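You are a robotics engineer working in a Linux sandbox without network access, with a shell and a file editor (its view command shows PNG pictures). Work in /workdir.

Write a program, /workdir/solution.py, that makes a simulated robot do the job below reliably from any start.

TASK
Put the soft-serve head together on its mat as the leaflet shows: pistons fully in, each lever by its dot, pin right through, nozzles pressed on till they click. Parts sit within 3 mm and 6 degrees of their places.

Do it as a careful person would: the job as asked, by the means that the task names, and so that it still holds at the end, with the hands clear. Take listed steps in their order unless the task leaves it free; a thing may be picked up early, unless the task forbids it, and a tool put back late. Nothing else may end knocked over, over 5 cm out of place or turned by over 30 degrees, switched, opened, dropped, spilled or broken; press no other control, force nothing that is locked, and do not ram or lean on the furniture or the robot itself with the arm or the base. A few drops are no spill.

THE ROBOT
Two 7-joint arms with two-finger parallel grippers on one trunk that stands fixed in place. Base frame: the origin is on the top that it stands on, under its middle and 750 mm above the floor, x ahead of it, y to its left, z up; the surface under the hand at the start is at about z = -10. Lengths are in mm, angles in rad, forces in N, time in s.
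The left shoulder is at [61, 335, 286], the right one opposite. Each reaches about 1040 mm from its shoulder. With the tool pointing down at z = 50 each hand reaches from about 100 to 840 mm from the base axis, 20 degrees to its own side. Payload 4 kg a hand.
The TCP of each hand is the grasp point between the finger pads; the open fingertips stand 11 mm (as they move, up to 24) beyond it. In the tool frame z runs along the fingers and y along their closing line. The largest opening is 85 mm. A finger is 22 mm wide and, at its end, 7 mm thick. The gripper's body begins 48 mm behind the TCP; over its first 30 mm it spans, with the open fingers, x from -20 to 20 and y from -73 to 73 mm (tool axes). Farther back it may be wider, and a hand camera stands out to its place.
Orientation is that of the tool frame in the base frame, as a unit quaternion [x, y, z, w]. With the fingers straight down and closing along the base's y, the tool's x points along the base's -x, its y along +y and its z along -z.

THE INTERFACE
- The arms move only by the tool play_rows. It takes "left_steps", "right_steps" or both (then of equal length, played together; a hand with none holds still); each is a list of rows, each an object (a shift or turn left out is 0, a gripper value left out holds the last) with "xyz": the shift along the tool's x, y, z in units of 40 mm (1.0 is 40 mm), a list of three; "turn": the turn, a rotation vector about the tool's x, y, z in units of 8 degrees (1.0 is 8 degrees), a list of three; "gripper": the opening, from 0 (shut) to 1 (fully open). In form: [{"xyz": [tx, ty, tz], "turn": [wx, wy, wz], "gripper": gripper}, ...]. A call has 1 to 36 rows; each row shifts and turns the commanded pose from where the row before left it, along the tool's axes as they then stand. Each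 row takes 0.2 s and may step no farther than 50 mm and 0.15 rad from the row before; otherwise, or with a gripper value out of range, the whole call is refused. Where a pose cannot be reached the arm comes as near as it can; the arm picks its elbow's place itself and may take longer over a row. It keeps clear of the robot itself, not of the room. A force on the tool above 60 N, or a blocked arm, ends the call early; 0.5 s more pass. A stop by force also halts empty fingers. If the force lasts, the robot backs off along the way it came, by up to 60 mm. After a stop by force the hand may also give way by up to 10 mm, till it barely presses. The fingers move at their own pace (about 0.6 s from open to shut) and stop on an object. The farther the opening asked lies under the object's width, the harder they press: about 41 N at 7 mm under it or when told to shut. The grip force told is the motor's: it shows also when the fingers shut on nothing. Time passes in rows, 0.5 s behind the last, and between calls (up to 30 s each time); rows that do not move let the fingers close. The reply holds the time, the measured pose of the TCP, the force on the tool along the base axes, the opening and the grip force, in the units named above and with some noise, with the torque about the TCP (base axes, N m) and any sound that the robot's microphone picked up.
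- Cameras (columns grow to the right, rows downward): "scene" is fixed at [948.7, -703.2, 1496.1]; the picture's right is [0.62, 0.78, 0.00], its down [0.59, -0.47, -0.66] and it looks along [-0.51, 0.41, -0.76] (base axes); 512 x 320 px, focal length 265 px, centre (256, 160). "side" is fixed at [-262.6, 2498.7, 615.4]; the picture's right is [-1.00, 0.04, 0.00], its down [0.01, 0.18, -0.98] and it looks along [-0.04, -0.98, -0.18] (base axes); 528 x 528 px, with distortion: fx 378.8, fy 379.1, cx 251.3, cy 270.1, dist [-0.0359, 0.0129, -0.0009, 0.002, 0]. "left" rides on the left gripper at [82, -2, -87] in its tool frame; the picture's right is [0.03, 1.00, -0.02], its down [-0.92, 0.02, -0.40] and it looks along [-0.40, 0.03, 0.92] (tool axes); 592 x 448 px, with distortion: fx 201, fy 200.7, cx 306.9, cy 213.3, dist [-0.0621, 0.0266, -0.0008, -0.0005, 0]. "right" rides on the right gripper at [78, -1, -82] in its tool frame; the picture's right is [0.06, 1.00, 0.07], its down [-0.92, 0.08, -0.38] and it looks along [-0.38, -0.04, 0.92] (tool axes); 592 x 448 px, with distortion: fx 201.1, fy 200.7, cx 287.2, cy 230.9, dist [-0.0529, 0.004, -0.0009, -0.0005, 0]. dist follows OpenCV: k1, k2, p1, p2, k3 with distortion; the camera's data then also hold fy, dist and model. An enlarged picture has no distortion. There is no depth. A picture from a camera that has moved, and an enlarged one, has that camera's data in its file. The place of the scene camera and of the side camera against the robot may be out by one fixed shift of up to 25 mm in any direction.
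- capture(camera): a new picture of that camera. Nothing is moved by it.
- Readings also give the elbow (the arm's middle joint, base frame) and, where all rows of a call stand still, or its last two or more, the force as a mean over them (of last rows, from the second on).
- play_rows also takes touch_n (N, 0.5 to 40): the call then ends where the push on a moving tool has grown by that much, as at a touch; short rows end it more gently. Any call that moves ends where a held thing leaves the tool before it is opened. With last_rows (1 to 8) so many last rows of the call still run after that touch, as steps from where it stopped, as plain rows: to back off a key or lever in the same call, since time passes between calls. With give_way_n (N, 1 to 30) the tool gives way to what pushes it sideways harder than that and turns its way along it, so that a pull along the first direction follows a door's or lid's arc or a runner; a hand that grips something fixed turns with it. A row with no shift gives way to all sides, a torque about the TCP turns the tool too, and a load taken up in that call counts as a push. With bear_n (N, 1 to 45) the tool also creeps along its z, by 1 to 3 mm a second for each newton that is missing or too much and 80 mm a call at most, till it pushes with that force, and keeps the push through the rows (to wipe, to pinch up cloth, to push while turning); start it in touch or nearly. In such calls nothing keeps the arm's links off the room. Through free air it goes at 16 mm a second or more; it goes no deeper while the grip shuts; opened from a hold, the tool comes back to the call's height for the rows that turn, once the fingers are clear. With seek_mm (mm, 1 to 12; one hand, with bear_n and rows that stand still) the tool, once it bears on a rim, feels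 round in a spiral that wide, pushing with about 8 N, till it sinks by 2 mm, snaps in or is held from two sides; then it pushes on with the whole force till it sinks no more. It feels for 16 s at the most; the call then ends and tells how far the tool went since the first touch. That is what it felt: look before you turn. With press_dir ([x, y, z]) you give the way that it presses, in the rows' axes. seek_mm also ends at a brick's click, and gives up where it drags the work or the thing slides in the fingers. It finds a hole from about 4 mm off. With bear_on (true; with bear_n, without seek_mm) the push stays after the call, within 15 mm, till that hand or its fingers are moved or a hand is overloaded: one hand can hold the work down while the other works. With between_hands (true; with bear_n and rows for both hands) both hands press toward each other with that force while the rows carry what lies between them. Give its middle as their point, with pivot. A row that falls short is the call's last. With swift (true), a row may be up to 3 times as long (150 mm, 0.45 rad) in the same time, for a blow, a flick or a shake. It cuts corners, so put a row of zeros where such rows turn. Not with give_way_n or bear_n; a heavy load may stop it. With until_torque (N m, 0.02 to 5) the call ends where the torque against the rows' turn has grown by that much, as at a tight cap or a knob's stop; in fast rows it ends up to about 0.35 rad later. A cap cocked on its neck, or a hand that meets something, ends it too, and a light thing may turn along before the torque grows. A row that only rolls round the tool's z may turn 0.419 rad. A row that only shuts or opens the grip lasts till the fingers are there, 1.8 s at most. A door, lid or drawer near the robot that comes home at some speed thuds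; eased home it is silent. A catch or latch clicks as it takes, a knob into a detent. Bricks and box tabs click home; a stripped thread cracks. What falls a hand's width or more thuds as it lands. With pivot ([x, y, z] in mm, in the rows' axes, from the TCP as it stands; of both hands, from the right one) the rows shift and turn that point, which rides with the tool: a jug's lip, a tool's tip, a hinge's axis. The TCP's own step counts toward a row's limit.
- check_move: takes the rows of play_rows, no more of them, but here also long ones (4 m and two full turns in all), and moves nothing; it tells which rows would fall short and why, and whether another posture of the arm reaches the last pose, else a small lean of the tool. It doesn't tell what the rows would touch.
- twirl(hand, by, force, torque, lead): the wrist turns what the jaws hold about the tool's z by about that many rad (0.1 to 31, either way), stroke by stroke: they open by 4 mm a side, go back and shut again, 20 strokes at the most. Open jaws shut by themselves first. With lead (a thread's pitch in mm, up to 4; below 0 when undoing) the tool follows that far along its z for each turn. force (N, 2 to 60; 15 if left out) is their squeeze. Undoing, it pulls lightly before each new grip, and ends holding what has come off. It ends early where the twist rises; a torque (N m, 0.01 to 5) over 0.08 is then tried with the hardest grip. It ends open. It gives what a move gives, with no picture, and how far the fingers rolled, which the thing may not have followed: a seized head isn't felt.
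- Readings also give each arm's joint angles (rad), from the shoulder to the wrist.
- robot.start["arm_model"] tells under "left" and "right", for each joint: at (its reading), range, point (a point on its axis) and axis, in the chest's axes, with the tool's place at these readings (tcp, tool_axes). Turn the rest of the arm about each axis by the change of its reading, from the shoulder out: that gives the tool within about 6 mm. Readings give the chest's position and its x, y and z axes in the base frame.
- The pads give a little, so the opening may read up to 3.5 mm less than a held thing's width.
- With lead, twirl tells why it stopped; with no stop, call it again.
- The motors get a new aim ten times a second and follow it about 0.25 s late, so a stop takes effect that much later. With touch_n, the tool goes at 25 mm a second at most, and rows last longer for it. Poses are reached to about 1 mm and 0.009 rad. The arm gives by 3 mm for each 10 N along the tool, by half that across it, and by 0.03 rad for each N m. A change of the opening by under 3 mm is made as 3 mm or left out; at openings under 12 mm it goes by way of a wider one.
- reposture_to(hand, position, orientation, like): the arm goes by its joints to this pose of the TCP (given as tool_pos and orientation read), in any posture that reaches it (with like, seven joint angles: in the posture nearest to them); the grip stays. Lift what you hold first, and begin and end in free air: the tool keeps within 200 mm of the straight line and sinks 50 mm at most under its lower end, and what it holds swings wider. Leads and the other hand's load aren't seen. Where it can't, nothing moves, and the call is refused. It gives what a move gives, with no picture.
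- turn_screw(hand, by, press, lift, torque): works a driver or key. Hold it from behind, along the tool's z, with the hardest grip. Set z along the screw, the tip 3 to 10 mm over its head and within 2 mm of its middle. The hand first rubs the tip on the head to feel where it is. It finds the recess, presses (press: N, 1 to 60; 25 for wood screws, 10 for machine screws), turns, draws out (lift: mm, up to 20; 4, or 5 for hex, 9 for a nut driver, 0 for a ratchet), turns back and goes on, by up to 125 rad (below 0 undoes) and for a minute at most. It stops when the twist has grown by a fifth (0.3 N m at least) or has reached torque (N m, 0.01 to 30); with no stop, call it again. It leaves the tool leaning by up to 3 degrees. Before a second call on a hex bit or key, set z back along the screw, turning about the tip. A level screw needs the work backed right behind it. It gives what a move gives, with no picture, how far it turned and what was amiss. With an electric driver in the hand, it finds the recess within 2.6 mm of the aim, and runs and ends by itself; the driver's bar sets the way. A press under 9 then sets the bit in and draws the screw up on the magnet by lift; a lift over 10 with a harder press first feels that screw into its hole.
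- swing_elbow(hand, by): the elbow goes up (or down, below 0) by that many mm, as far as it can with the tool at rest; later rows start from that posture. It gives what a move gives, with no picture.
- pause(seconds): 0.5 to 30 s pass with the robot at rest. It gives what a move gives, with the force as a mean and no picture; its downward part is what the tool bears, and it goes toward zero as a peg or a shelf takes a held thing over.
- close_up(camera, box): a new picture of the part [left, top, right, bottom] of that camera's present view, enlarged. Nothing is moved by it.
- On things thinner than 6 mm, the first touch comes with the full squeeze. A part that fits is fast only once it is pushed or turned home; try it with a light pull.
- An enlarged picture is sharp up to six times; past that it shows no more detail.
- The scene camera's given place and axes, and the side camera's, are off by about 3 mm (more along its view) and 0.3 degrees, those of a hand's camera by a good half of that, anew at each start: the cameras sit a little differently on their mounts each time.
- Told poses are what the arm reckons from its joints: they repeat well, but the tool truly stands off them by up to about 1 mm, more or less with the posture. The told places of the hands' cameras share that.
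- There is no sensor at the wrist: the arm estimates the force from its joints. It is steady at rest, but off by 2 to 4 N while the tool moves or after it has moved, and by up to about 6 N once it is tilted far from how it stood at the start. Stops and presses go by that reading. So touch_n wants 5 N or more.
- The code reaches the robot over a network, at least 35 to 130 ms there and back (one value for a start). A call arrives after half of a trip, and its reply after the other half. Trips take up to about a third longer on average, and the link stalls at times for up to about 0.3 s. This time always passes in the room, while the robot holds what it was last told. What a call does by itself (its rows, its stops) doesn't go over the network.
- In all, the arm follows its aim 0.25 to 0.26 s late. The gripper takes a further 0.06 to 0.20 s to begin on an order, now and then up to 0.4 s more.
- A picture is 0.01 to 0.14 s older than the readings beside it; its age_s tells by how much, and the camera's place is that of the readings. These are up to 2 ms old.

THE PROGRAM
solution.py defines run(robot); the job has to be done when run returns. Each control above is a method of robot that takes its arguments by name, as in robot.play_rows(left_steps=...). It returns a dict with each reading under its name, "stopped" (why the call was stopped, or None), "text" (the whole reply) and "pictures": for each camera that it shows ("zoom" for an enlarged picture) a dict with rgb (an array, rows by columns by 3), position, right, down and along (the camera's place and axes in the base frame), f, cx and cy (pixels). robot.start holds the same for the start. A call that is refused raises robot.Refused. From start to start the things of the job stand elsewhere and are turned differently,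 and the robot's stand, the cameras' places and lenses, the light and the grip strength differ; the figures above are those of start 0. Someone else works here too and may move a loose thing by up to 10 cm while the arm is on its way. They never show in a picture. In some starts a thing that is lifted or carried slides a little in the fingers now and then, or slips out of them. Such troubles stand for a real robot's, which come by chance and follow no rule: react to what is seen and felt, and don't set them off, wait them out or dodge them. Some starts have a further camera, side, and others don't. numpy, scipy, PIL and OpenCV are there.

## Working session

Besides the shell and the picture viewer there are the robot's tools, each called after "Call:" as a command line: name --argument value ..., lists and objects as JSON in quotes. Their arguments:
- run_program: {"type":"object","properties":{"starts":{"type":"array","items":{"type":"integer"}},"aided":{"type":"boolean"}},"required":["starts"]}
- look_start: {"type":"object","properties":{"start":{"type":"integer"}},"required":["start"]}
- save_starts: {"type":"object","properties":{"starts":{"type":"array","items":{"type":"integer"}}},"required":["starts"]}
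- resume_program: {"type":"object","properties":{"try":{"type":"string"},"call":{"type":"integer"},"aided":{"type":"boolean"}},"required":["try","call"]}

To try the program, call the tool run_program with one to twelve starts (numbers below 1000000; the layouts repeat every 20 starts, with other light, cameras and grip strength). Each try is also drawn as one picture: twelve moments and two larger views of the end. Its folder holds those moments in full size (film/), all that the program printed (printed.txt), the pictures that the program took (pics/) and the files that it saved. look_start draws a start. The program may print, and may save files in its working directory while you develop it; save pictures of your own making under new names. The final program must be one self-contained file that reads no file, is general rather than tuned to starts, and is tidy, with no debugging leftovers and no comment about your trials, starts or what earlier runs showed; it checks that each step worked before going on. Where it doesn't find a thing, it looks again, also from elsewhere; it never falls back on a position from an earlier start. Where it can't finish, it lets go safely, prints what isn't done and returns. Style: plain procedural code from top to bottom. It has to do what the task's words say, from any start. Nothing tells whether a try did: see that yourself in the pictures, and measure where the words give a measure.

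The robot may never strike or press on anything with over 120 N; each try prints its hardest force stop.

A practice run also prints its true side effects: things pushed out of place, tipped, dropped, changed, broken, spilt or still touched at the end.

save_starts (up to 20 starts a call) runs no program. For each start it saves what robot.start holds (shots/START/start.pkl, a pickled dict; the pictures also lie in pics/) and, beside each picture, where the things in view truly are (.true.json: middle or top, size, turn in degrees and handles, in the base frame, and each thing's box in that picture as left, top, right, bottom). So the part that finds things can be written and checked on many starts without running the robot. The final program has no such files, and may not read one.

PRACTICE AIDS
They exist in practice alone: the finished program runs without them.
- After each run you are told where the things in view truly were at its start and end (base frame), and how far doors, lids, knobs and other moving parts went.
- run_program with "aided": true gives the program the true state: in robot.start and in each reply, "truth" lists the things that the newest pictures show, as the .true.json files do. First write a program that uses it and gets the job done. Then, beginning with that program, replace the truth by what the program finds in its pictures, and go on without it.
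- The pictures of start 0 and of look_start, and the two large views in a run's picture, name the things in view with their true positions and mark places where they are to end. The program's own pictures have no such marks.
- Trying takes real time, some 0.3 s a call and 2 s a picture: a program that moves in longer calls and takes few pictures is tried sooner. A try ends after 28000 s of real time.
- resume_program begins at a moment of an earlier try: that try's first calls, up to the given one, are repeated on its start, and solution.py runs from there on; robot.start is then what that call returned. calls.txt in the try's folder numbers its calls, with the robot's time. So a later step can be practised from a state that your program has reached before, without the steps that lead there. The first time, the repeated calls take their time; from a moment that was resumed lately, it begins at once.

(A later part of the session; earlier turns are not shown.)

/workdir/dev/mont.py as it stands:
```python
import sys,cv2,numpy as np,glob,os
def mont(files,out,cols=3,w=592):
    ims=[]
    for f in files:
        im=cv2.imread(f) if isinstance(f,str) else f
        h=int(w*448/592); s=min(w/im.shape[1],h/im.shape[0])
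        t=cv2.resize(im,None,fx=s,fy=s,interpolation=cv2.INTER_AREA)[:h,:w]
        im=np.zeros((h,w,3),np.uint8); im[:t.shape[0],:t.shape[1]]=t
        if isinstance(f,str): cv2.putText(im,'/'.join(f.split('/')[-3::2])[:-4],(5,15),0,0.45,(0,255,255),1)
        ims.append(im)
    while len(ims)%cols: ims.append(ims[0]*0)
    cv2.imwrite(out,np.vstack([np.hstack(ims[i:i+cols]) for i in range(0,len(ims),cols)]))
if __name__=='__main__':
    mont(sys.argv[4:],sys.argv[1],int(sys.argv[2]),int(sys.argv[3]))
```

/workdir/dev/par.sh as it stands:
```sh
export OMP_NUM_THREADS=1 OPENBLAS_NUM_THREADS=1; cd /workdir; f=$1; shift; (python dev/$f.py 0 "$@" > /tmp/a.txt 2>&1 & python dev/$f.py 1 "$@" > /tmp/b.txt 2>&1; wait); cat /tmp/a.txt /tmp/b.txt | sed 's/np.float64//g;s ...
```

```bash
cd /workdir && cat src/60_planning.py src/70_handling.py
```

```text
# ---------------------------------------------------------------- choosing grips
# Where a part may be gripped: height on its axis, its width there, and angles of the tool
# (0 comes along the axis from the outer end, 90 from the side).

GRIP_PLACES = {
    "piston": [(90, 22, (45, 60, 75, 90)), (93, 22, (90,)), (36, 22, (60, 90, 120)), (12, 22, (135, 180))],
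    "nozzle": [(15, 30, (30, 45, 60, 75, 90)), (9, 30, (105, 120, 135, 180))],
    "stopper": [(31, 16, (0, 15)), (28, 16, (30, 45, 60, 90)), (8, 9.5, (90, 135, 180))],
    "lever": [(66, 17, (0, 15, 30, 45, 60, 90)), (53, 17, (60, 90, 120)), (40, 17, (60, 75, 90, 105, 120))],
    "pin": [(z, 16 if z > 154 else 5.6, (60, 75, 90, 105, 120)) for z in (162, 112, 85, 62)],
}
# Pairs of flat faces: their middle, the line along which the fingers close, the width and a cost.
FLATS = {
    "lever": [((0, 7, 13), Y, 37.7, 0.3), ((0, 3, 11), X, 11.6, 0.3), ((0, 22, -7), Y, 8, 2),
              ((0, 22, -4), X, 11.6, 1), ((0, 20, 2.5), Z, 37, 3), ((0, -16, 11), Z, 22, 2),
              ((0, 0, 37.5), Z, 75, 2.5)],
    "nozzle": [((0, 0, 11.5), Z, 23, 1)],
    "stopper": [((0, 0, 17.5), Z, 35, 1)],
}
# Ever bolder ways to go for a part: extra opening, room kept from loose parts and from the boards, and a cost.
CAUTIONS = [(16, 4, 0.7, 0), (9, 1.5, 0.7, 0.4), (9, 1.5, -0.7, 3), (6, -3, -1.5, 14)]
# Spots on the pads: how far off their middle line, how far from the fingertip, and a cost.
PAD_SPOTS = [(0, 9, 0.0), (0, 6, 0.2), (0, 3, 1.3), (0, 1, 3.5), (7, 4.5, 1.0), (-7, 4.5, 1.0)]
ROLLS = np.array([frame(axes=turn(angle * DEG * Z)) for angle in range(0, 360, 15)])
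STROKE = {"piston": 66, "nozzle": 12, "stopper": 19.3, "lever": 20, "pin": 154}
MAY_LET_GO = {"piston": (0,), "nozzle": (0,), "stopper": (0, 3, 9), "lever": (0,), "pin": (0, 60, 88, 110)}
TWISTS = {"piston": 2, "stopper": 4, "pin": 1}
SEATING_HAND = {"piston": "left", "nozzle": "right"}
STANDOFF, HOVER = 4, 50


def tool_on_axis(height, angle, flip, across, depth, width):
    """The tool's pose, in a part's frame, with a spot of its pads on the part's axis."""
    toward = -np.cos(angle * DEG) * Z - np.sin(angle * DEG) * X
    axes = np.stack([np.cross(flip * Y, toward), flip * Y, toward], 1)
    return frame(height * Z, axes) @ frame((-across, 0, depth - fingertip(width)))


def grips_of(part):
    """The ways to grip a part. Each has a tool pose, in the part's frame, for every side to come from."""
    grips = []
    for height, width, angles in GRIP_PLACES[part.kind]:
        for angle, flip, (across, depth, cost) in itertools.product(angles, (1, -1), PAD_SPOTS):
            tool = tool_on_axis(height * part.scale, angle, flip, across, depth, width * part.scale)
            unseen_tip = tool[2, 0] > 0 and part.kind in ("piston", "pin")
            at_the_edge = across != 0 and not 40 < angle % 90 < 65
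            overhung = part.kind == "pin" and height > 154
            if part.kind == "lever" or not at_the_edge:
                grips.append(Record(tools=ROLLS @ tool, width=width * part.scale,
                                    cost=cost + unseen_tip + at_the_edge + overhung * (2 + 8 * cost)))
    for centre, line, width, extra in FLATS.get(part.kind, ()):
        rolls = np.array([frame(part.scale * np.array(centre), turn(a * DEG * line)) for a in range(0, 360, 15)])
        closing = frame(axes=np.stack([np.roll(line, -1), line, np.roll(line, 1)], 1))
        for flip, (across, depth, cost) in itertools.product((1, -1), PAD_SPOTS):
            tool = closing @ tool_on_axis(0, 0, flip, across, depth, width * part.scale)
            grips.append(Record(tools=rolls @ tool, width=width * part.scale, cost=cost + extra))
    return grips


def awkwardness(hand, tools, most_lean=62):
    """A cost for each tool pose: how much it leans and strains the arm; inf is out of reach."""
    lean = np.arccos(np.clip(-tools[..., 2, 2], -1, 1))
    costs, fair = np.full(lean.shape, np.inf), lean < most_lean * DEG
    if fair.any():
        costs[fair] = postures(hand, tools[fair])[1] + 1.5 * lean[fair] ** 2
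    return costs


def seat_pose(cell, part):
    return cell.block.pose @ part.seat


def placing_costs(cell, hand, part, tools):
    """Costs of seating the part with these tool poses on it, for each roll that it may end in."""
    seats = seat_pose(cell, part) @ (ROLLS[:1] if part.kind == "lever" else ROLLS)
    start = advanced(seats, STROKE[part.kind] * part.scale + STANDOFF) @ tools[..., None, :, :]
    ends = (frame(HOVER * Z) @ start, seats @ tools[..., None, :, :])
    barred = 0 if SEATING_HAND.get(part.kind, hand) == hand else np.inf
    return np.maximum(*(awkwardness(hand, end) for end in ends)) + barred


def best_placing(cell, hand, part, tool, width, room=1.5):
    """The roll with which to seat a part so held and those to which it can be twisted from there,
    and how far short of home to let it go."""
    costs = placing_costs(cell, hand, part, tool)
    points = surroundings(cell, [part], near=seat_pose(cell, part))

    def fits(i, short):
        seat = seat_pose(cell, part) @ ROLLS[i]
        rooms = (clearance(cell, gripper_shape(round(width + spare)), advanced(seat, out) @ tool, points, 2)
                 for out in np.linspace(short, STROKE[part.kind], 3) * part.scale for spare in (0, 12))
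        return np.isfinite(costs[i]) and all(r > room for r in rooms) and arm_fits(cell, hand, seat @ tool)

    for short, i in itertools.product(MAY_LET_GO[part.kind], np.argsort(costs)):
        if fits(i, short):
            steps = np.arange(TWISTS.get(part.kind, 0)) + 1
            runs = [list(itertools.takewhile(lambda j: fits(j, short), (i + way * steps) % len(costs))) for way in (1, -1)]
            first, second = sorted(runs, key=lambda run: (-len(run), costs[run].sum()))
            return Record(rolls=collections.deque(ROLLS[[i] + (first + second)[:len(steps)]]), short=short * part.scale)
    return None


def can_grip(cell, part, tool, width, opening, from_parts, from_boards):
    """Whether the fingers can close on the lying part without meeting its support or neighbours."""
    pose, floor = part.pose @ tool, np.clip(lowest(part.form, part.pose), cell.table, cell.table + BOARD + 1)
    opened, closed = gripper_shape(round(width + opening)), gripper_shape(round(width))
    if min(lowest(closed, pose), lowest(opened, pose)) < floor + from_boards:
        return False
    if distance_to(opened, tool, part.form.skin).min() < 1.5 or distance_to(closed, tool, part.form.skin).min() < -1.5:
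        return False
    for thing in known(cell, [part]):
        wanted = from_parts if thing.colour else {"leaflet": 12, "block": 2}.get(thing.kind, from_boards)
        if any(clearance(cell, form, pose, skin_of(thing), 15, floor=False) < wanted for form in (opened, closed)):
            return False
    return True


def best_handover(cell, giver, part, tool, width):
    """Where a part so held can be offered, and how the other hand then takes it to seat it."""
    taker, grips = OTHER[giver], grips_of(part)
    takes = np.array([grip.tools for grip in grips])
    costs = placing_costs(cell, taker, part, takes if part.kind == "lever" else takes[:, :1]).min(-1)
    costs = costs + np.array([grip.cost for grip in grips])[:, None] + 2 * (takes[..., :3, 2] @ tool[:3, 2]) ** 2
    giver_skin = apply(tool, gripper_shape(round(width + 14)).skin)
    giver_skin = np.vstack([giver_skin, apply(tool, gripper_shape(round(width)).skin)])
    tried = 0
    for i, j in zip(*np.unravel_index(np.argsort(costs, axis=None), costs.shape)):
        if np.isinf(costs[i, j]) or tried > 5:
            break
        forms = [gripper_shape(round(grips[i].width + spare)) for spare in (0, 18)]
        if all(distance_to(form, takes[i, j], giver_skin).min() > 2.5 for form in forms):
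            if best_placing(cell, taker, part, takes[i, j], grips[i].width):
                tried += 1
                offer = best_offer(cell, part, {giver: tool, taker: takes[i, j]})
                if offer is not None:
                    return Record(offer=offer, tool=takes[i, j], width=grips[i].width)
    return None


def all_tool_turns(leans):
    return np.array([frame(axes=tool_axes(heading(side * DEG), lean * DEG, heading(toward * DEG)))
                     for lean in leans for toward in range(0, 360, 30 if lean else 360)
                     for side in range(0, 360, 20)])


def best_offer(cell, part, tools):
    """A pose of the part in the air at which both hands can hold it as given."""
    points = surroundings(cell, [part])
    places = [(x, cell.block.pose[1, 3] / 2 + y, z) for x in (470, 560) for y in (-110, 0, 110) for z in (130, 190)]
    turns = all_tool_turns((15, 30, 45, 60, 75)) @ frame(axes=tools["left"][:3, :3].T)
    poses = np.vstack([frame(place) @ turns @ frame(-middle(part.form, np.eye(4))) for place in places])
    costs = poses[:, 2, 3] / 200
    for hand in HANDS:
        fair = np.isfinite(costs)
        costs[fair] += awkwardness(hand, advanced(poses[fair] @ tools[hand], -HOVER / 2), 80)
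    for pose in poses[np.argsort(costs)[:min(60, np.isfinite(costs).sum())]]:
        held = {hand: pose @ tools[hand] for hand in HANDS}
        ways = {hand: postures(hand, [held[hand], advanced(held[hand], -HOVER)]) for hand in HANDS}
        spine = arm_spine("right", held["right"], forward("right", ways["right"][0][0])[1])
        rooms = [clearance(cell, part.form, pose, points, 25)]
        for hand, (joints, strain) in ways.items():
            rooms += [clearance(cell, gripper_shape(40), held[hand], points, 25), 30 - strain.max(),
                      arm_clearance(cell, hand, held[hand], joints[0], spine if hand == "left" else None)]
        if min(rooms) >= 25:
            return pose
    return None


def best_pick(cell, part):
    """The hand and grip to pick the part with: one that can seat it, else one that can hand it
    over, else any by which it can be laid down afresh."""
    grips = grips_of(part)
    tools = np.array([grip.tools for grip in grips])
    tools_to_seat = tools if part.kind == "lever" else tools[:, :1]
    costs, hovers = [], advanced(part.pose @ tools, -HOVER)
    repeats = sum(norm(hovers[..., :3, 3] - place) < 25 for place in part.tried)
    for hand in HANDS:
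        pick = np.maximum(awkwardness(hand, part.pose @ tools), awkwardness(hand, hovers))
        pick += np.array([grip.cost for grip in grips])[:, None] + 3 * repeats * (repeats - 1)
        seat = placing_costs(cell, hand, part, tools_to_seat).min(-1)
        costs.append([[pick + rest + extra for *_, extra in CAUTIONS] for rest in (seat, 3.5, 12)])
    costs, verdicts = np.array(costs), {}
    order = np.argsort(costs, axis=None)[:np.isfinite(costs).sum()]
    for h, way, caution, i, j in zip(*np.unravel_index(order, costs.shape)):
        hand, tool, width = HANDS[h], tools[i, j], grips[i].width
        key = (h, way, i, j if part.kind == "lever" and way == 0 else 0)
        if (verdicts.get(key, True) and can_grip(cell, part, tool, width, *CAUTIONS[caution][:3])
                and arm_fits(cell, hand, part.pose @ tool)):
            verdicts[key] = way == 2 or (best_placing, best_handover)[way](cell, hand, part, tool, width)
            if verdicts[key]:
                return Record(hand=hand, tool=tool, width=width, opening=width + CAUTIONS[caution][0])
    return None


def off_face(tool, outward):
    """Where a hand waits before its fingertips touch a face."""
    return advanced(shifted(tool, 6 * outward), -HOVER)


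def wrist_lever(hand, joints, way):
    """The longest lever by which a push at the fingertips loads one of the wrist's joints, which are the weakest."""
    tool, elbow, wrist = forward(hand, joints)
    torque, forearm = np.cross(tool[:3, 3] - wrist, way), unit(wrist - elbow)
    return max(abs(torque @ forearm), abs(torque @ unit(np.cross(forearm, tool[:3, 2]))))


def best_push(cell, hand, face, stroke=0, but=(), other_tools=(), other_gap=0):
    """The pose at which shut fingertips touch a face, to back it or to push it a stroke along its -z.

    The other hand is to be at its given poses meanwhile.
    """
    touches, outward = [tool_on_axis(0, 0, 1, 0, 0, 0)], face[:3, 2]
    for angle, flip in itertools.product((25, 40, 55, 70, 82, 90, 105, 120), (1, -1)):
        overhang = 7 * np.tan(max(angle - 90, 0) * DEG)
        touches.append(tool_on_axis(overhang, angle, flip, -11 * flip, 5 * (angle >= 90), 0))
    tools = (face @ ROLLS[:, None] @ np.array(touches)).reshape(-1, 4, 4)
    way = [frame((2 - share * stroke) * outward) for share in (0, 0.5, 1)]
    costs = np.max([awkwardness(hand, poses) for poses in (advanced(tools, -HOVER), tools, way[-1] @ tools)], 0)
    joints = postures(hand, tools)[0]
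    costs += np.maximum([wrist_lever(hand, q, outward) - 150 for q in joints], 0) / 50
    costs += 5 * np.maximum(tools[:, :3, 2] @ outward + 0.1, 0) + 0.3 * tools[:, :3, 0] @ outward
    costs += 0.1 * joint_travel(cell, hand, joints)
    points = surroundings(cell, but, near=face)
    others = np.reshape([apply(pose, gripper_shape(round(other_gap)).skin) for pose in other_tools], (-1, 3))
    for tool in tools[np.argsort(costs)[:np.isfinite(costs).sum()]]:
        poses = [off_face(tool, outward)] + [move @ tool for move in way]
        if (all(clearance(cell, gripper_shape(0), pose, points, 6) > room for pose, room in zip(poses, (5, 1, 1, 1)))
                and all(clearance(cell, gripper_shape(0), pose, others, 16, floor=False) >= 16 for pose in poses)
                and all(arm_fits(cell, hand, pose, other) for pose in poses for other in [None, *other_tools])):
            return tool
    return None


def best_rest(cell, hand, part, view):
    """A tool pose that lays the held part low on a spot where the view shows bare table."""
    form, points = gripper_shape(round(finger_gap(cell, hand)) + 12), surroundings(cell, [part], hand)
    turns = all_tool_turns((0, 15, 30, 45, 60))
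    centres = np.array([middle(part.form, t @ part.in_hand) for t in turns])
    depths = np.array([min(lowest(form, t) - 1, lowest(part.form, t @ part.in_hand)) for t in turns])
    spots = level_grid((560, 0), 520, 20, cell.table)[:, 15:-15].reshape(-1, 3)
    pixels = project(view, spots[:, None] + level_grid((0, 0), 48, 8, 0).reshape(-1, 3))
    bare = (likeness(view, sample(view.rgb, pixels), "grey") * sample(view.free, pixels) > 0.25).all(1)
    spots = [spot for spot in spots[bare] if norm(points[:, :2] - spot[:2]).min() > 70]
    for spot in sorted(spots, key=lambda spot: norm(spot - part.pose[:3, 3]))[:48:3]:
        tools = turns.copy()
        tools[:, :3, 3] = spot - np.c_[centres[:, :2], depths]
        costs = awkwardness(hand, tools) + 0.6 * (centres[:, 2] - depths)
        for tool in tools[np.argsort(costs)[:min(20, np.isfinite(costs).sum())]]:
            bodies = ((form, tool), (part.form, tool @ part.in_hand))
            if all(clearance(cell, *body, points, 15, floor=False) >= 15 for body in bodies) and arm_fits(cell, hand, tool):
                return tool
    return None


# ---------------------------------------------------------------- keeping track

def name_of(thing):
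    return f"{thing.colour} lever" if thing.kind == "lever" else thing.kind


def skin_of(thing):
    return apply(thing.pose, thing.form.skin)


def lose(thing, why):
    """Forgets a thing's pose. Gives the setback to raise."""
    thing.last_seen = middle(thing.form, thing.pose)
    thing.pose, thing.in_block, thing.home = None, None, False
    return Setback(f"the {name_of(thing)} {why}")


def follow(cell, thing, views, guesses, hold, least=SURE):
    """Updates a thing's pose if the views show it near one of the guesses. Tells how well they do, else 0."""
    screens = screens_near(cell, middle(thing.form, guesses[0]), [thing])
    pose = best_fit(views, thing.form, guesses, 3.5, 6, screens, hold)
    score = edge_score(views, thing.form, pose, 0.7, screens)
    if score < least:
        return 0.0
    thing.pose = pose
    return score


def nudges(pose, size):
    return [shifted(pose, shift) for shift in level_grid((0, 0), size, 3, 0).reshape(-1, 3)]


def moved(form, before, after):
    """How far the farthest point of a shape has moved."""
    return norm(apply(after, form.skin) - apply(before, form.skin)).max()


def parts_in_block(cell):
    return [part for part in cell.parts if part.in_block is not None]


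def check_block(cell, views):
    """Updates the pose of the block and the parts in it from the first view that can show it, and
    corrects the other views' camera places so that they see it there too."""
    block, screens = cell.block, screens_near(cell, cell.block.pose[:3, 3], [cell.block])
    usable = [view for view in views
              if (m := match_edges(view, block.form, block.pose, 1, screens)) and m.weights.sum() > 25]
    if usable:
        pose = shifted(block.pose, (cell.table + MAT - block.pose[2, 3]) * Z)
        farther = [nudge @ frame(axes=turn(angle * DEG * Z)) for nudge in nudges(pose, 24)[::2] for angle in (-6, 0, 6)]
        tries = (([pose], 0.55), (nudges(pose, 3), 0.5), (farther, 0.4))
        if not any(follow(cell, block, usable[:1], guesses, STANDING, least) for guesses, least in tries):
            raise lose(block, "is no longer where it stood")
    for part in parts_in_block(cell):
        part.pose = block.pose @ part.in_block
    for view in usable[1:]:
        seen = fit_pose([view], block.form, block.pose, (3.5, 2.5, 1.5, 1, 0.7), screens, LEVEL)
        view.pose = block.pose @ inverse(seen) @ view.pose
    return views


def look_at_head(cell, hands, points=()):
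    """Views of the block and further points, with the block's pose brought up to date."""
    scene = np.vstack([skin_of(cell.block), np.reshape(points, (-1, 3))])
    return check_block(cell, [look_at(cell, hand, scene, 22) for hand in hands])


def find_again(cell, thing):
    """Looks for a thing round where it was last seen, then all over the table."""
    part_hands(cell)
    search(cell, [thing], thing.last_seen)
    places = [np.array([x, y, 0]) for x in (420, 720) for y in (-480, -160, 160, 480)]
    for place in sorted(places, key=lambda place: norm(place - thing.last_seen)):
        if thing.pose is None:
            search(cell, [thing], place, VIEWPOINTS[:2])
    if thing.pose is None:
        raise Setback(f"the {name_of(thing)} is not to be seen")


# ---------------------------------------------------------------- handling parts

def stand_aside(cell, hand):
    axes = tool_axes(heading(45 * DEG * SIDE[hand]), 20 * DEG, SIDE[hand] * Y)
    return any(travel(cell, hand, frame((520, y * SIDE[hand], z), axes)) for y, z in ((520, 220), (420, 340)))


def part_hands(cell):
    """Takes both hands aside; one that the other was in the way of goes last."""
    for hand in [hand for hand in HANDS if not stand_aside(cell, hand)]:
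        stand_aside(cell, hand)


def make_way(cell, hand, tools):
    """Takes the other hand away if it would be near this one at any of these poses."""
    other_form, other_pose = gripper(cell, OTHER[hand])
    points = apply(other_pose, other_form.skin)
    rooms = [min(clearance(cell, gripper_shape(50), tool, points, 20, floor=False),
                 arm_clearance(cell, hand, tool, joints, spine_now(cell, OTHER[hand]), leaflet=False))
             for tool, joints in zip(tools, postures(hand, tools)[0])]
    if min(rooms) < 20:
        stand_aside(cell, OTHER[hand])


def reach(cell, hand, goal):
    """Travels to a pose; if need be the other hand goes aside, and then this one goes a longer way round."""
    for aside in (None, OTHER[hand], hand):
        if (aside is None or stand_aside(cell, aside)) and travel(cell, hand, goal):
            return
    raise Setback(f"the {hand} hand finds no free way")


def join_other(cell, hand, goal):
    """Travels to a pose near the other hand, which stays where it is."""
    if not (travel(cell, hand, goal) or stand_aside(cell, hand) and travel(cell, hand, goal)):
        raise Setback(f"the {hand} hand finds no free way to the other")


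def close_on(cell, hand, part, tool, width):
    """Goes in from the hover to the grip and shuts the fingers. Tells if they hold the part."""
    goal = part.pose @ tool
    glide(cell, hand, advanced(goal, -16))
    glide(cell, hand, goal, 25, touch_n=10)
    set_gap(cell, hand, 0)
    return abs(finger_gap(cell, hand) - width + 0.7) < 2.5


def grab(cell, hand, part):
    cell.held = {hand: part, OTHER[hand]: None}
    part.in_hand, part.width = inverse(tool_pose(cell, hand)) @ part.pose, finger_gap(cell, hand)
    part.in_block, part.home = None, False


def let_go(cell, hand, opening):
    """Opens the fingers and draws them back."""
    cell.held[hand] = None
    set_gap(cell, hand, opening)
    glide(cell, hand, advanced(cell.aim[hand], -HOVER))


def pick_up(cell, part):
    """Takes the part from where it lies. Tells which hand has it."""
    plan = best_pick(cell, part)
    if plan is None:
        clear_beside(cell, part)
        raise lose(part, "lies where the fingers can't get at it")
    hand, planned = plan.hand, part.pose
    hover = advanced(planned @ plan.tool, -HOVER)
    make_way(cell, hand, [hover, planned @ plan.tool])
    roomy = clearance(cell, gripper_shape(50), hover, surroundings(cell), 8) >= 8
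    set_gap(cell, hand, max(plan.opening, 50 * roomy))
    part.tried.append(hover[:3, 3])
    reach(cell, hand, hover)
    least = CLEAR if part.attempts < 2 and part.kind != "pin" else SURE
    if not follow(cell, part, [look_at(cell, hand, skin_of(part), 12)], nudges(part.pose, 3), CLOSE, least):
        raise lose(part, "is no longer where it lay")
    if moved(part.form, planned, part.pose) > 8:
        raise Setback(f"the {name_of(part)} has shifted")
    set_gap(cell, hand, plan.opening)
    if not close_on(cell, hand, part, plan.tool, plan.width):
        let_go(cell, hand, plan.opening)
        raise lose(part, "didn't come between the fingers")
    grab(cell, hand, part)
    glide(cell, hand, shifted(cell.aim[hand], HOVER * Z), 70)
    return hand


def check_grip(cell, hand, part, views):
    """Measures how the part sits in the fingers, in which it may have slid or swung."""
    tool, (least, enough) = tool_pose(cell, hand), (FAINT, CLEAR) if part.kind == "pin" else (SURE, SHARP)
    score = follow(cell, part, views, [part.pose], CLOSE, least)
    if score < enough:
        pads, farthest = apply(tool, (fingertip(part.width) - 6) * Z), 5 if score > SURE else 12
        slips = [turned(shifted(part.pose, tool[:3, :3] @ (x, 0, z) * farthest), angle * DEG * tool[:3, 1], pads)
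                 for x in np.linspace(-1, 1, 7) for z in np.linspace(-0.5, 1, 7) for angle in range(-40, 41, 5)]
        if not (follow(cell, part, views, slips, CLOSE, max(score + 0.1, SURE)) or score):
            raise Setback(f"the {name_of(part)} doesn't sit in the fingers as thought")
    part.in_hand = inverse(tool) @ part.pose


def hand_over(cell, giver, part):
    """Passes the part to the other hand, in a grip by which that can seat it."""
    taker, plan = OTHER[giver], best_handover(cell, giver, part, inverse(part.in_hand), part.width)
    if plan is None:
        raise Setback(f"the {name_of(part)} can't be seated or passed on as it is held")
    offer = plan.offer @ inverse(part.in_hand)
    make_way(cell, giver, [offer, advanced(offer, 60)])
    reach(cell, giver, offer)
    set_gap(cell, taker, plan.width + 18)
    join_other(cell, taker, advanced(part.pose @ plan.tool, -HOVER))
    check_grip(cell, giver, part, [look_at(cell, taker, skin_of(part))])
    if moved(part.form, plan.offer, part.pose) > 6:
        raise Setback(f"the {name_of(part)} has slid in the fingers")
    cell.held[giver] = None
    if not close_on(cell, taker, part, plan.tool, plan.width):
        cell.held[giver] = part
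        let_go(cell, taker, plan.width + 18)
        raise Setback(f"the {taker} hand didn't get hold of the {name_of(part)}")
    opening = part.width + 14
    grab(cell, taker, part)
    let_go(cell, giver, opening)
    return taker


def lay_down(cell, hand, part):
    """Lays the held part on the table, to be found and taken afresh."""
    for y in (330, 150, 500):
        if watch(cell, hand, np.array([520, y * SIDE[hand], cell.table]), slope_up(90 * SIDE[hand], 80), 330):
            rest = best_rest(cell, hand, part, look_round(cell, hand))
            if rest is not None:
                make_way(cell, hand, [rest, advanced(rest, -HOVER), shifted(rest, HOVER * Z)])
                reach(cell, hand, shifted(rest, 35 * Z))
                glide(cell, hand, rest, 20, touch_n=6)
                let_go(cell, hand, part.width + 12)
                lose(part, "was laid down")
                return
    raise Setback(f"there is no free spot for the {name_of(part)}")


def clear_beside(cell, part):
    """Lays aside the nearest loose part that can be taken from beside this one."""
    def gap(other):
        return distance_to(other.form, other.pose, skin_of(part)).min()

    for other in sorted((t for t in known(cell, [part]) if t.colour and t.in_block is None), key=gap):
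        if gap(other) < 40 and best_pick(cell, other):
            lay_down(cell, pick_up(cell, other), other)
            return


def holder_of(cell, part):
    return next((hand for hand in HANDS if cell.held[hand] is part), None)


def fetch(cell, part):
    """Gets the part into a hand that can seat it. Gives that hand and how it will."""
    hand = holder_of(cell, part) or pick_up(cell, part)
    for _ in range(3):
        check_grip(cell, hand, part, [look_at(cell, hand, skin_of(part))])
        if placing := best_placing(cell, hand, part, inverse(part.in_hand), part.width, room=0):
            return hand, placing
        hand = hand_over(cell, hand, part)
    raise Setback(f"the {name_of(part)} can't be seated as it is held")
```

```bash
cd /workdir && cat src/80_job.py src/85_survey.py; cat dev/trace.py
```

```text
# ---------------------------------------------------------------- seating parts

PUSH_IN_GRIP = {"piston": 12, "nozzle": 40, "stopper": 8, "lever": 4, "pin": 0}
PUSH_HOME = {"piston": 22, "nozzle": 53, "stopper": 22, "lever": 10, "pin": 15}
HARDEST_PUSH = 53


def stroke_of(part):
    return STROKE[part.kind] * part.scale


def misfit(cell, part):
    """How far the part stands out of its seat, how far aside of it, and by how many degrees askew."""
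    offset = inverse(seat_pose(cell, part)) @ part.pose
    askew = norm(turn_between(np.eye(4), offset)) if part.kind == "lever" else np.arccos(min(offset[2, 2], 1))
    return offset[2, 3], norm(offset[:2, 3]), askew / DEG


def has_entered(cell, part):
    out, aside, askew = misfit(cell, part)
    return out < stroke_of(part) - 2.5 and aside < 4 and askew < 12


def check_seat(cell, part, views):
    """Measures how the part sits in the block, and whether it is home. Tells if it is seen to be in at all."""
    guesses = [advanced(seat_pose(cell, part), out) for out in np.arange(0, stroke_of(part), 1.5)]
    if part.kind == "nozzle" and part.clicked:
        part.pose = guesses[0]
    else:
        score = follow(cell, part, views, guesses[:1], CLOSE)
        score = follow(cell, part, views, guesses, CLOSE, max(score + 0.03, CLEAR if part.home else SURE)) or score
        if not (score and has_entered(cell, part)):
            return False
    out, aside, askew = misfit(cell, part)
    part.in_block = inverse(cell.block.pose) @ part.pose
    part.home = out < 1.6 and aside < 2.4 and askew < 4.5 and (part.clicked or part.kind != "nozzle")
    return True


def look_over(cell, parts):
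    """Checks the block and the seats of these parts with both cameras, from further sides if one doesn't show.

    A piston that was home may be hidden by its lever; any other part that doesn't show counts as lost.
    """
    for azimuth, elevation in ((75, 55), (110, 45), (45, 70)):
        for hand in HANDS:
            side = cell.block.pose[:3, :3] @ slope_up(azimuth * SIDE[hand], elevation)
            watch(cell, hand, middle(cell.block.form, cell.block.pose), side, 250)
        views = look_at_head(cell, HANDS)
        parts = [part for part in parts if not check_seat(cell, part, views)]
        if not parts:
            return
    for part in parts:
        if part.pose is not None and not (part.kind == "piston" and part.home):
            print(lose(part, "is not in its seat"))


def far_side(cell, part):
    """The face of the head that lies in line with the push that seats the part."""
    seat = shifted(seat_pose(cell, part), -18 * Z if part.kind == "pin" else 0)
    line = apply(seat, np.arange(-200, 0, 0.25)[:, None] * Z)
    inside = np.any([distance_to(t.form, t.pose, line) < 0 for t in [cell.block] + parts_in_block(cell)], 0)
    return frame(line[inside.argmax()], axes_along(-seat[:3, 2], Z))


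def brace(cell, hand, part, other_tools, other_gap):
    """Sets shut fingertips behind the head, so that it can't slide while the other hand pushes the part in."""
    face = far_side(cell, part)
    tool = best_push(cell, hand, face, 0, [part], other_tools, other_gap)
    if tool is None:
        raise Setback(f"the {hand} hand can't get behind the block")
    on_block = inverse(cell.block.pose) @ tool
    set_gap(cell, hand, 0)
    join_other(cell, hand, off_face(tool, face[:3, 2]))
    look_at_head(cell, [hand])
    glide(cell, hand, shifted(cell.block.pose @ on_block, 5 * face[:3, 2]), 70)
    glide(cell, hand, shifted(cell.block.pose @ on_block, 0.3 * face[:3, 2]), 15)


def draw_off(cell, hand, outward):
    """Takes shut fingertips off a face and lifts them."""
    glide(cell, hand, shifted(cell.aim[hand], 6 * outward), 40)
    glide(cell, hand, advanced(cell.aim[hand], -HOVER))


def stiffness(way):
    """About how many N the arm takes to give by a mm against this direction."""
    return 1.3 + 2 * way[2] ** 2


def press(cell, ways, force, farthest, rest):
    """The first hand pushes its way till something clicks or the force is reached, while a second
    one pushes back so that the work stays in place. Then they ease off. Tells if it clicked.

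    Rest is the force that the first hand reads in free air.
    """
    starts, clicks, (pusher, *backer) = dict(cell.aim), cell.clicks, ways

    def gone(hand):
        return (tool_pose(cell, hand) - starts[hand])[:3, 3] @ ways[hand]

    for _ in range(40):
        missing_force = force - (rest - force_on(cell, pusher)) @ ways[pusher]
        if missing_force < 0 or sum(map(gone, ways)) > farthest or cell.clicks > clicks:
            break
        back_in_place = np.clip(0.8 * sum(map(gone, backer)), -2.5, 2.5) * ways[pusher]
        steps = {hand: min(missing_force + 2, 7) / stiffness(way) * way + back_in_place for hand, way in ways.items()}
        if not glide_together(cell, {hand: shifted(cell.aim[hand], step) for hand, step in steps.items()}, 16):
            break
    glide_together(cell, {hand: shifted(starts[hand], gone(hand) * way) for hand, way in ways.items()}, 50)
    return cell.clicks > clicks


def tool_for(cell, part, placing, out):
    """The tool's pose at which the held part stands so far out of its seat."""
    return advanced(seat_pose(cell, part) @ placing.rolls[0], out) @ inverse(part.in_hand)


def sight_part(cell, hands, part):
    """Measures the block, and the part that the first of the hands holds near its seat."""
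    scene = np.vstack([skin_of(part), apply(seat_pose(cell, part), part.form.skin)])
    views = check_block(cell, [look_at(cell, hand, scene, 30) for hand in hands])
    check_grip(cell, hands[0], part, views)


def aim(cell, hands, part, placing):
    """Lines the held part up before its seat, by where the cameras see it against the block."""
    for _ in range(4):
        sight_part(cell, hands, part)
        before = part.pose
        glide(cell, hands[0], tool_for(cell, part, placing, stroke_of(part) + STANDOFF), 40)
        if moved(part.form, before, part.pose) < 2.5:
            return


def slide(cell, hand, part, placing, out):
    """Slides the held part along its seat till it stands so far out, twisting it where it binds. Tells if it got there."""
    for twists in range(len(placing.rolls)):
        if twists:
            placing.rolls.rotate(-1)
            look_at_head(cell, [hand])
            glide(cell, hand, tool_for(cell, part, placing, misfit(cell, part)[0] - 0.5), 10)
        glide(cell, hand, tool_for(cell, part, placing, out), 14, touch_n=8.5)
        if misfit(cell, part)[0] < out + 4.5 / stiffness(part.pose[:3, 2]):
            return True
    return False


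def dab_in(cell, hand, lever):
    """Dabs the held lever on the lugs, a little aside and turned each time, till it sinks between them."""
    start, seat = cell.aim[hand], seat_pose(cell, lever)
    for aside, roll in sorted(itertools.product(range(-3, 4), repeat=2), key=norm)[1:29]:
        tool = shifted(turned(start, 1.4 * roll * DEG * Z, seat[:3, 3]), 0.45 * aside * seat[:3, 0])
        glide(cell, hand, shifted(tool, 3 * Z), 40)
        glide(cell, hand, shifted(tool, -4.5 * Z), 20)
        if has_entered(cell, lever):
            glide(cell, hand, shifted(cell.aim[hand], -misfit(cell, lever)[0] * Z), 14, touch_n=8.5)
            return


def enter(cell, hands, part, placing):
    """Brings the tip of the held part into its seat; where it meets the rim, aims afresh."""
    hand, out = hands[0], max(stroke_of(part) - 22, placing.short)
    for _ in range(3):
        aim(cell, hands, part, placing)
        slide(cell, hand, part, placing, out)
        if part.kind == "lever" and not has_entered(cell, part):
            dab_in(cell, hand, part)
        if not has_entered(cell, part):
            glide(cell, hand, tool_for(cell, part, placing, stroke_of(part) + STANDOFF), 30)
        elif out > placing.short:
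            sight_part(cell, hands, part)
        if has_entered(cell, part):
            return
    raise Setback(f"the {name_of(part)} doesn't go in")


def feed(cell, hand, part, placing):
    """Slides a long part that has entered its seat on, in stages."""
    while (out := misfit(cell, part)[0]) > placing.short + 4:
        if not slide(cell, hand, part, placing, max(out - 45, placing.short)):
            return
        look_at_head(cell, [hand])


def back_out(cell, hand, shift):
    """Draws a held part out of its seat again, and lets it go if it is fast there."""
    part = cell.held[hand]
    if part and not glide(cell, hand, shifted(cell.aim[hand], shift), 25, touch_n=9):
        let_go(cell, hand, part.width + 12)
        lose(part, "sticks")


def insert(cell, hand, part, placing):
    """Puts the held part into its seat, as far as the grip allows, and lets it go."""
    other, hands, outward = OTHER[hand], [hand], seat_pose(cell, part)[:3, 2]
    hover = shifted(tool_for(cell, part, placing, stroke_of(part) + 10), 25 * Z)
    end = tool_for(cell, part, placing, placing.short)
    tools, ways = [hover, end, advanced(end, -HOVER)], {hand: -outward}
    make_way(cell, hand, tools)
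    reach(cell, hand, hover)
    sight_part(cell, hands, part)
    if part.kind in SEATING_HAND:
        brace(cell, other, part, tools, part.width + 12)
        ways[other] = outward
    elif watch(cell, other, apply(seat_pose(cell, part), stroke_of(part) * Z),
               SIDE[other] * cell.block.pose[:3, 1] + 0.5 * (Z + outward), 230):
        hands.append(other)
    rest = force_on(cell, hand)
    try:
        enter(cell, hands, part, placing)
        if part.kind in ("piston", "pin"):
            feed(cell, hand, part, placing)
    except Setback:
        back_out(cell, hand, (hover - cell.aim[hand])[:3, 3] @ outward * outward)
        raise
    if not placing.short:
        part.clicked = press(cell, ways, PUSH_IN_GRIP[part.kind], misfit(cell, part)[0] + 4, rest)
    part.in_block = inverse(cell.block.pose) @ part.pose
    let_go(cell, hand, part.width + 12)
    if other in ways:
        draw_off(cell, other, -outward)
    if not check_seat(cell, part, look_at_head(cell, hands, skin_of(part))):
        look_over(cell, [part])


def press_home(cell, part):
    """Presses a part that has entered its seat all the way in, with shut fingertips."""
    outward, out = seat_pose(cell, part)[:3, 2], max(misfit(cell, part)[0], 0)
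    face = frame(apply(part.pose, part.form.skin[:, 2].max() * Z), seat_pose(cell, part)[:3, :3])
    hands = sorted(HANDS, key=lambda hand: -SIDE[hand] * (face[1, 3] + 1000 * outward[1]))
    pushes = ((hand, best_push(cell, hand, face, out, [part])) for hand in hands)
    hand, tool = next((push for push in pushes if push[1] is not None), (None, None))
    if hand is None:
        raise Setback(f"the fingers can't get at the {name_of(part)} to press it")
    hover, on_block = off_face(tool, outward), inverse(cell.block.pose) @ tool
    tools, sideways = [hover, tool, shifted(tool, -out * outward)], abs(outward[2]) < 0.5
    make_way(cell, hand, tools)
    set_gap(cell, hand, 0)
    reach(cell, hand, hover)
    if sideways:
        brace(cell, OTHER[hand], part, tools, 0)
    look_at_head(cell, [hand])
    glide(cell, hand, shifted(cell.block.pose @ on_block, 5 * outward), 70)
    rest, end = force_on(cell, hand), shifted(cell.block.pose @ on_block, -out * outward)
    glide(cell, hand, end, 16, touch_n=9)
    ways = {hand: -outward, OTHER[hand]: outward} if sideways else {hand: -outward}
    part.presses += 1
    force = min(part.presses * PUSH_HOME[part.kind], HARDEST_PUSH)
    part.clicked = press(cell, ways, force, (cell.aim[hand] - end)[:3, 3] @ outward + 9, rest)
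    draw_off(cell, hand, outward)
    if sideways:
        draw_off(cell, OTHER[hand], -outward)
    if not check_seat(cell, part, look_at_head(cell, [hand], skin_of(part))):
        look_over(cell, [part])


def fit_part(cell, part):
    """Takes the part, from wherever it now is, home into its seat."""
    if cell.block.pose is None:
        find_again(cell, cell.block)
        look_over(cell, parts_in_block(cell))
    if part.pose is None and distance_to(cell.block.form, cell.block.pose, [part.last_seen])[0] < 100:
        look_over(cell, parts_in_block(cell) + [part])
    if part.pose is None:
        find_again(cell, part)
    if part.in_block is None:
        hand, placing = fetch(cell, part)
        insert(cell, hand, part, placing)
    if part.in_block is not None and not part.home:
        press_home(cell, part)


def withdraw(cell):
    """Lifts any hand that is close to something."""
    for hand in HANDS:
        points = surroundings(cell, [cell.held[hand]])
        if cell.block.pose is None or spare_room(cell, hand, tool_pose(cell, hand), joint_angles(cell, hand), points) < 10:
            glide(cell, hand, shifted(cell.aim[hand], HOVER * Z), 60)


# ---------------------------------------------------------------- the job

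def new_cell(robot):
    """All that is known of the robot and the things before it."""
    block, leaflet = new_thing("block"), new_thing("leaflet")
    cell = Record(robot=robot, reading=robot.start, table=-7.0, block=block, leaflet=leaflet,
                  things=[block, leaflet], parts=[], held=dict.fromkeys(HANDS), clicks=0,
                  mount={hand: np.zeros(6) for hand in HANDS},
                  camera={hand: camera_in_tool(robot.start, hand) for hand in HANDS})
    cell.aim = {hand: tool_pose(cell, hand) for hand in HANDS}
    return cell


def rise_to_overview(cell):
    for hand in HANDS:
        tool = tool_pose(cell, hand)
        glide(cell, hand, shifted(tool, max(0, 335 - tool[2, 3]) * Z), 200)
        glide(cell, hand, frame((490, 330 * SIDE[hand], 350), tool[:3, :3]), 200)
    for hand in HANDS:
        axes = tool_axes(heading(70 * DEG * SIDE[hand]), 32 * DEG, heading(100 * DEG * SIDE[hand]))
        swing_to(cell, hand, postures(hand, [frame((560, 250 * SIDE[hand], 330), axes)])[0][0])


def read_dots(cell, views):
    """The colours of the dots on the block, along its x."""
    block = cell.block
    dots = apply(block.pose, block.scale * np.array([(x, -12, 48.2) for x in STATIONS]))
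    seen = np.array([tint_of(sample(view.rgb, project(view, dots[None])))[0] for view in views
                     if len(visible(view, dots, [(block.form, block.pose)])) == 3]).reshape(-1, 3, 3)
    return min(itertools.permutations(COLOURS),
               key=lambda order: ((seen - [TINTS[colour][0] for colour in order]) ** 2).sum())


def list_parts(scale, colours):
    """The parts in the leaflet's order, each with its seat."""
    def part(kind, colour, origin, axis):
        return new_thing(kind, colour, scale, frame(scale * np.array(origin), axes_along(axis, X)))

    levers = [part("lever", colour, (x, 24, 48), Z) for x, colour in zip(STATIONS, colours)]
    return ([part("piston", "white", (x, -30, 24), Y) for x in STATIONS]
            + [part("nozzle", "black", (x, -36, 24), -Y) for x in STATIONS]
            + [part("stopper", "blue", (x, -15, 28.7), Z) for x in (-26, 26)]
            + sorted(levers, key=lambda lever: COLOURS.index(lever.colour))
            + [part("pin", "steel", (-79, 28, 59), X)])


def survey_block(cell):
    """Finds the block and the leaflet, and from the block the job's size and the table's height."""
    block, pad_views = cell.block, []
    rise_to_overview(cell)
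    for hand in HANDS:
        pad_views.append(look_at(cell, hand, apply(tool_pose(cell, hand), PADS.skin), 6))
        pad_views[-1].screens = []
    calibrate(cell, pad_views, [])
    wides = [look_round(cell, hand) for hand in HANDS]
    if not find_level(cell, block, wides, block.last_seen, 300):
        find_again(cell, block)
    if not find_level(cell, cell.leaflet, wides, block.pose[:3, 3] - 180 * X, 260):
        search(cell, [cell.leaflet], block.pose[:3, 3] - 180 * X, [(20, 60, 480), (60, 55, 480)])
    views = [look_at(cell, hand, skin_of(block), 30) for hand in HANDS]
    for azimuth, elevation, distance, camera_side in ((115, 56, 250, 70), (60, 64, 220, -15)):
        for hand in HANDS:
            if watch(cell, hand, middle(block.form, block.pose), slope_up(azimuth * SIDE[hand], elevation),
                     distance, 2 * heading(camera_side * DEG * SIDE[hand])):
                views.append(look_at(cell, hand, skin_of(block), 25))
    size_block(cell, views)
    calibrate(cell, pad_views, views)
    if edge_score(views, block.form, block.pose) < 0.5:
        raise lose(block, "can't be made out")
    cell.table = block.pose[2, 3] - MAT
    cell.parts = list_parts(block.scale, read_dots(cell, views))
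    cell.things += cell.parts


def survey_parts(cell):
    """Finds the two drying boards and the parts on and about them."""
    for name, side, kinds in (("piston board", 1, ("piston", "pin")),
                              ("lever board", -1, ("nozzle", "stopper", "lever"))):
        board, place = new_thing(name, scale=cell.block.scale), apply(cell.block.pose, (30, 290 * side, 0))
        parts = [part for part in cell.parts if part.kind in kinds]
        for part in parts:
            part.last_seen = place
        cell.things.append(board)
        search(cell, [board] + parts, place)


def attempt(cell, step, *arguments):
    """Takes a step; after a setback the hands are lifted clear. Tells if it went through."""
    try:
        step(cell, *arguments)
        return True
    except Setback as setback:
        print(setback)
        attempt(cell, withdraw)
        return False


def assemble(cell):
    """Fits the parts in their order, and looks the head over before the levers, before the pin and at the end."""
    while (part := next((part for part in cell.parts if not part.home), None)) and part.attempts < 8:
        part.attempts += 1
        if holder_of(cell, part) and part.attempts % 2:
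            attempt(cell, lay_down, holder_of(cell, part), part)
        attempt(cell, fit_part, part)
        if part.home and any(part is cell.parts[i] for i in (7, 10, 11)):
            attempt(cell, look_over, parts_in_block(cell))


def run(robot):
    cell = new_cell(robot)
    if not any(attempt(cell, survey_block) for _ in range(3)):
        print("Not done: the whole job, for want of the block.")
        return
    survey_parts(cell)
    assemble(cell)
    for hand in HANDS * 3:
        if cell.held[hand]:
            attempt(cell, lay_down, hand, cell.held[hand])
    attempt(cell, part_hands)
    undone = [name_of(part) for part in cell.parts if not part.home]
    print("Not done: " + ", ".join(undone) if undone else "The head is put together.")


# ======== development tracing
import pickle, time, traceback
np.set_printoptions(precision=2, suppress=True, linewidth=200)
_LOG = open('log.txt', 'w'); _S = Record(depth=0, cell=None, n=0, truth={}, k=0)
def LOG(*a):
    t = _S.cell.reading.get('time_s', 0) if _S.cell else 0
    print(f'{t:6.1f} #{_S.n} c{time.process_time():.0f} ' + '. ' * _S.depth, *a, file=_LOG); _LOG.flush()
def _fmt(a):
    if isinstance(a, Record):
        if hasattr(a, 'robot'): return ''
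        if hasattr(a, 'kind'): return name_of(a)
        if hasattr(a, 'rgb'): return 'view'
        return '{' + ' '.join(f'{k}={_fmt(v)}' for k, v in vars(a).items()) + '}'
    if isinstance(a, np.ndarray):
        return f'<{np.round(a[:3,3],1)} z{a[:3,2]} x{a[:3,0]}>' if a.shape == (4, 4) else str(a) if a.size < 8 else f'arr{a.shape}'
    if isinstance(a, (list, tuple, collections.deque)): return '[' + ' '.join(map(_fmt, a)) + ']' if len(a) < 4 else f'list{len(a)}'
    return f'{a:.2f}' if isinstance(a, float) else str(a)
def _wrap(name, enter=True, after=None):
    if name not in globals(): return
    f = globals()[name]
    def g(*a, **k):
        if enter: LOG(name, *[_fmt(x) for x in a], k or '')
        _S.depth += 1
        try: r = f(*a, **k)
        finally: _S.depth -= 1
        if after: after(r, *a, **k)
        elif not enter or r is not None: LOG(name, *([] if enter else [_fmt(x) for x in a[:3]]), '->', _fmt(r))
        return r
    globals()[name] = g
def _terr(t):
    n = {'pin': 'pivot pin', 'nozzle': 'star nozzle', 'stopper': 'air bleed stopper', 'block': 'dispenser block'}.get(t.kind, name_of(t))
    if t.pose is None or n not in _S.truth: return ''
    c = middle(t.form, t.pose); return 'err' + str(min((c - x for x in _S.truth[n]), key=norm))
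def _draw(tag, views, thing):
    if thing.pose is None: return
    for i, view in enumerate(views):
        im = getattr(view, 'im', None)
        if im is None: im = view.im = view.rgb[:, :, ::-1].copy()
        P, D, W = outline(thing.form, thing.pose, view.pose[:3, 3]); P = P[W > 0]
        for p in project(view, P[visible(view, P, [(thing.form, thing.pose)])]):
            cv2.circle(im, tuple(int(x) for x in np.round(p * 16)), 12, (255, 0, 255) if thing.seat is not None else (255, 128, 0), -1, cv2.LINE_AA, 4)
        cv2.imwrite(f'o{view.n:04d}.jpg', im, [cv2.IMWRITE_JPEG_QUALITY, 80])
def _rel(cell, t):
    if t.seat is None or t.pose is None or cell.block.pose is None: return ''
    r = inverse(seat_pose(cell, t)) @ t.pose
    return f'seat{r[:3,3]} tilt{r[:2,2]/DEG}' + (f' roll{r[1,0]/DEG:.1f}' if t.kind == 'lever' else '') if norm(r[:2, 3]) < 25 else ''
def _follow(r, cell, t, views, guesses, hold, sure=None):
    if t.pose is None: return LOG('follow', name_of(t), bool(r), f'{_S.sc[-1]:.2f}', [v.n for v in views])
    LOG('follow', name_of(t), bool(r), f'{_S.sc[-1]:.2f}', [v.n for v in views], len(guesses), 'moved', middle(t.form, t.pose) - middle(t.form, guesses[len(guesses) // 2 if len(guesses) < 100 else 0]),
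        f'{norm(turn_between(guesses[0], t.pose))/DEG:.1f}deg', _terr(t), _rel(cell, t)); _draw('f', views, t)
def _recognise(r, cell, t, ss):
    LOG('recognise', name_of(t), f'{min(_S.sc)*100:.0f}%', [s.view.n for s in ss], _fmt(t.pose), _terr(t)); _draw('r', [s.view for s in ss], t)
_S.sc = collections.deque([0], 2); _wrap('edge_score', False, lambda r, *a: _S.sc.append(r))
def _glide(r, cell, goals, *a, **k):
    hand, goal = next(iter(goals.items()))
    if k or not r or (a and a[0] in (16, 25, 50, 10, 12, 14, 20)):
        A = cell.block.pose[:3, :3] if cell.block.pose is not None else np.eye(3)
        LOG('glide', hand, *a, *k.values(), r, 'off', (tool_pose(cell, hand)[:3, 3] - goal[:3, 3]) @ A, 'F', force_on(cell, hand) @ A, 'oth', force_on(cell, OTHER[hand]) @ A,
            _rel(cell, cell.held[hand]) if cell.held[hand] else (tool_pose(cell, hand)[:3, 3] @ A).round(1))
def _view(v, *a): v.n = _S.n
def _cell(c, robot): _S.cell = c; c.robot = _Robot(robot)
class _Robot:
    def __init__(s, r): s.r = r; s.start = r.start; s.Refused = r.Refused
    def __getattr__(s, k):
        def g(**kw):
            try: r = getattr(s.r, k)(**kw)
            except s.Refused as e: _S.n += 1; LOG('REFUSED', k, str(e)[:200], kw.get('hand') and (joint_angles(_S.cell, kw['hand']), np.array(kw['like']), tool_pose(_S.cell, kw['hand'])[:3, 3], np.array(kw['position']))); raise
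            _S.n += 1
            for n in {t['name'] for t in r.get('truth') or []}: _S.truth[n] = [np.array(t['centre']) for t in r['truth'] if t['name'] == n]
            x = [l for l in r['text'].splitlines() if not l.startswith(('left_', 'right_', 'chest', 'time_s', 'left joints', 'right joints', 'head', 'hardest', 'stops so'))]
            if x and k not in ('close_up', 'capture'): LOG('TEXT', k, ' / '.join(x)[:150])
            return r
        return g
for _n in 'dab_in back_out clear_beside search find_again pick_up hand_over lay_down aim let_go press_home brace insert fit_part withdraw look_over press enter feed'.split(): _wrap(_n)
for _n in 'best_pick find_level close_on stand_aside best_push'.split(): _wrap(_n, False)
_wrap('follow', False, _follow); _wrap('recognise', False, _recognise); _wrap('glide_together', False, _glide); _wrap('hand_view', False, _view); _wrap('new_cell', False, _cell)
_wrap('grab', False, lambda r, c, h, p: LOG('grab', h, p.width)); _wrap('lose', False, lambda r, p, w: LOG('LOSE', r))
_wrap('survey_block', False, lambda r, c: LOG('block', _fmt(c.block.pose), f'{c.block.scale*166:.1f} {_S.sc[-1]:.2f}', _terr(c.block), c.mount))
import io
_EV = open('events.pkl', 'wb'); _FORMS = {}
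class _P(pickle.Pickler):
    def persistent_id(s, o):
        if isinstance(o, _Robot): return ('none',)
        if isinstance(o, dict) and 'time_s' in o and 'text' in o: return ('plain', {k: v for k, v in o.items() if k not in ('pictures', 'text', 'truth')})
        if isinstance(o, Record):
            if hasattr(o, 'rgb'): return ('view', {k: v for k, v in vars(o).items() if k not in ('rgb', 'slopes', 'im', 'free')})
            if hasattr(o, 'skin') and len(o.hulls) != 2: return ('form', _FORMS.get(id(o)))
def _snap(name):
    f = globals()[name]
    def g(*a, **k):
        b = io.BytesIO(); _P(b).dump((a, k)); pickle.dump((name, _S.n, dict(_S.truth), b.getvalue()), _EV); _EV.flush()
        return f(*a, **k)
    globals()[name] = g
for _n in 'find_level size_block calibrate recognise follow best_pick best_placing best_handover best_push best_brace best_rest travel read_dots fit_part insert press_home'.split():
    if _n in globals(): _snap(_n)
_wrap('gripper_shape', False, lambda r, gap: _FORMS.__setitem__(id(r), gap))
_wrap('as_view', False, lambda v, p, *a: setattr(v, 'key', (tuple(float(x) for x in p['position']), float(p['f']), float(p['cx']), float(p['cy']), p.get('age_s'))))
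def _main(f):
    def run(robot):
        try: f(robot)
        except Exception: LOG('CRASH', traceback.format_exc()); raise
    return run
run = _main(run)
def _leaf(r, cell, thing, views, *a):
    if thing is cell.leaflet and r and not _S.k:
        _S.k = 1
        for h in HANDS:
            c = apply(thing.pose @ SHEET, [(-210, 148, 0), (210, 148, 0), (210, -148, 0), (-210, -148, 0)]); v = look_at(cell, h, c, 5)
            M = cv2.getPerspectiveTransform(np.float32(project(v, c)), np.float32([(0, 0), (630, 0), (630, 445), (0, 445)]))
            cv2.imwrite(f'leaf_{h}.jpg', cv2.warpPerspective(v.rgb[:, :, ::-1], M, (630, 445)))
_wrap('find_level', False, _leaf)
```

```bash
cd /workdir && cat src/*.py dev/trace.py > solution.py && python dev/mont.py v/a.jpg 4 480 runs/024_start*/leaf_left.jpg && (timeout 570 bash dev/par.sh mock | tail -40)
```

```text
1 12 515s #277 cpu32 {'h:lev': 2, 'p:pin': 1} {}
24 12 526s #285 cpu29 {'h:lev': 3, 'p:pin': 1} {}
28 12 495s #269 cpu19 {'h:lev': 2, 'p:pin': 1} {}
33 12 452s #262 cpu21 {'h:lev': 2, 'p:pin': 1} {}
38 12 614s #324 cpu29 {'p:pis': 3, 'l:pis': 1, 'h:lev': 2, 'p:pin': 1} {"the piston can't be seated or passed on as it is held": 2}
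9 12 548s #291 cpu39 {'h:sto': 1, 'h:lev': 3, 'p:pin': 1} {}
25 12 528s #282 cpu37 {'h:lev': 3, 'p:pin': 1} {}
32 12 477s #282 cpu23 {'h:lev': 3, 'p:pin': 1} {}
36 12 547s #288 cpu28 {'h:noz': 1, 'h:lev': 2, 'p:pin': 1} {}
39 12 500s #257 cpu26 {'h:lev': 1, 'p:pin': 1} {}
```

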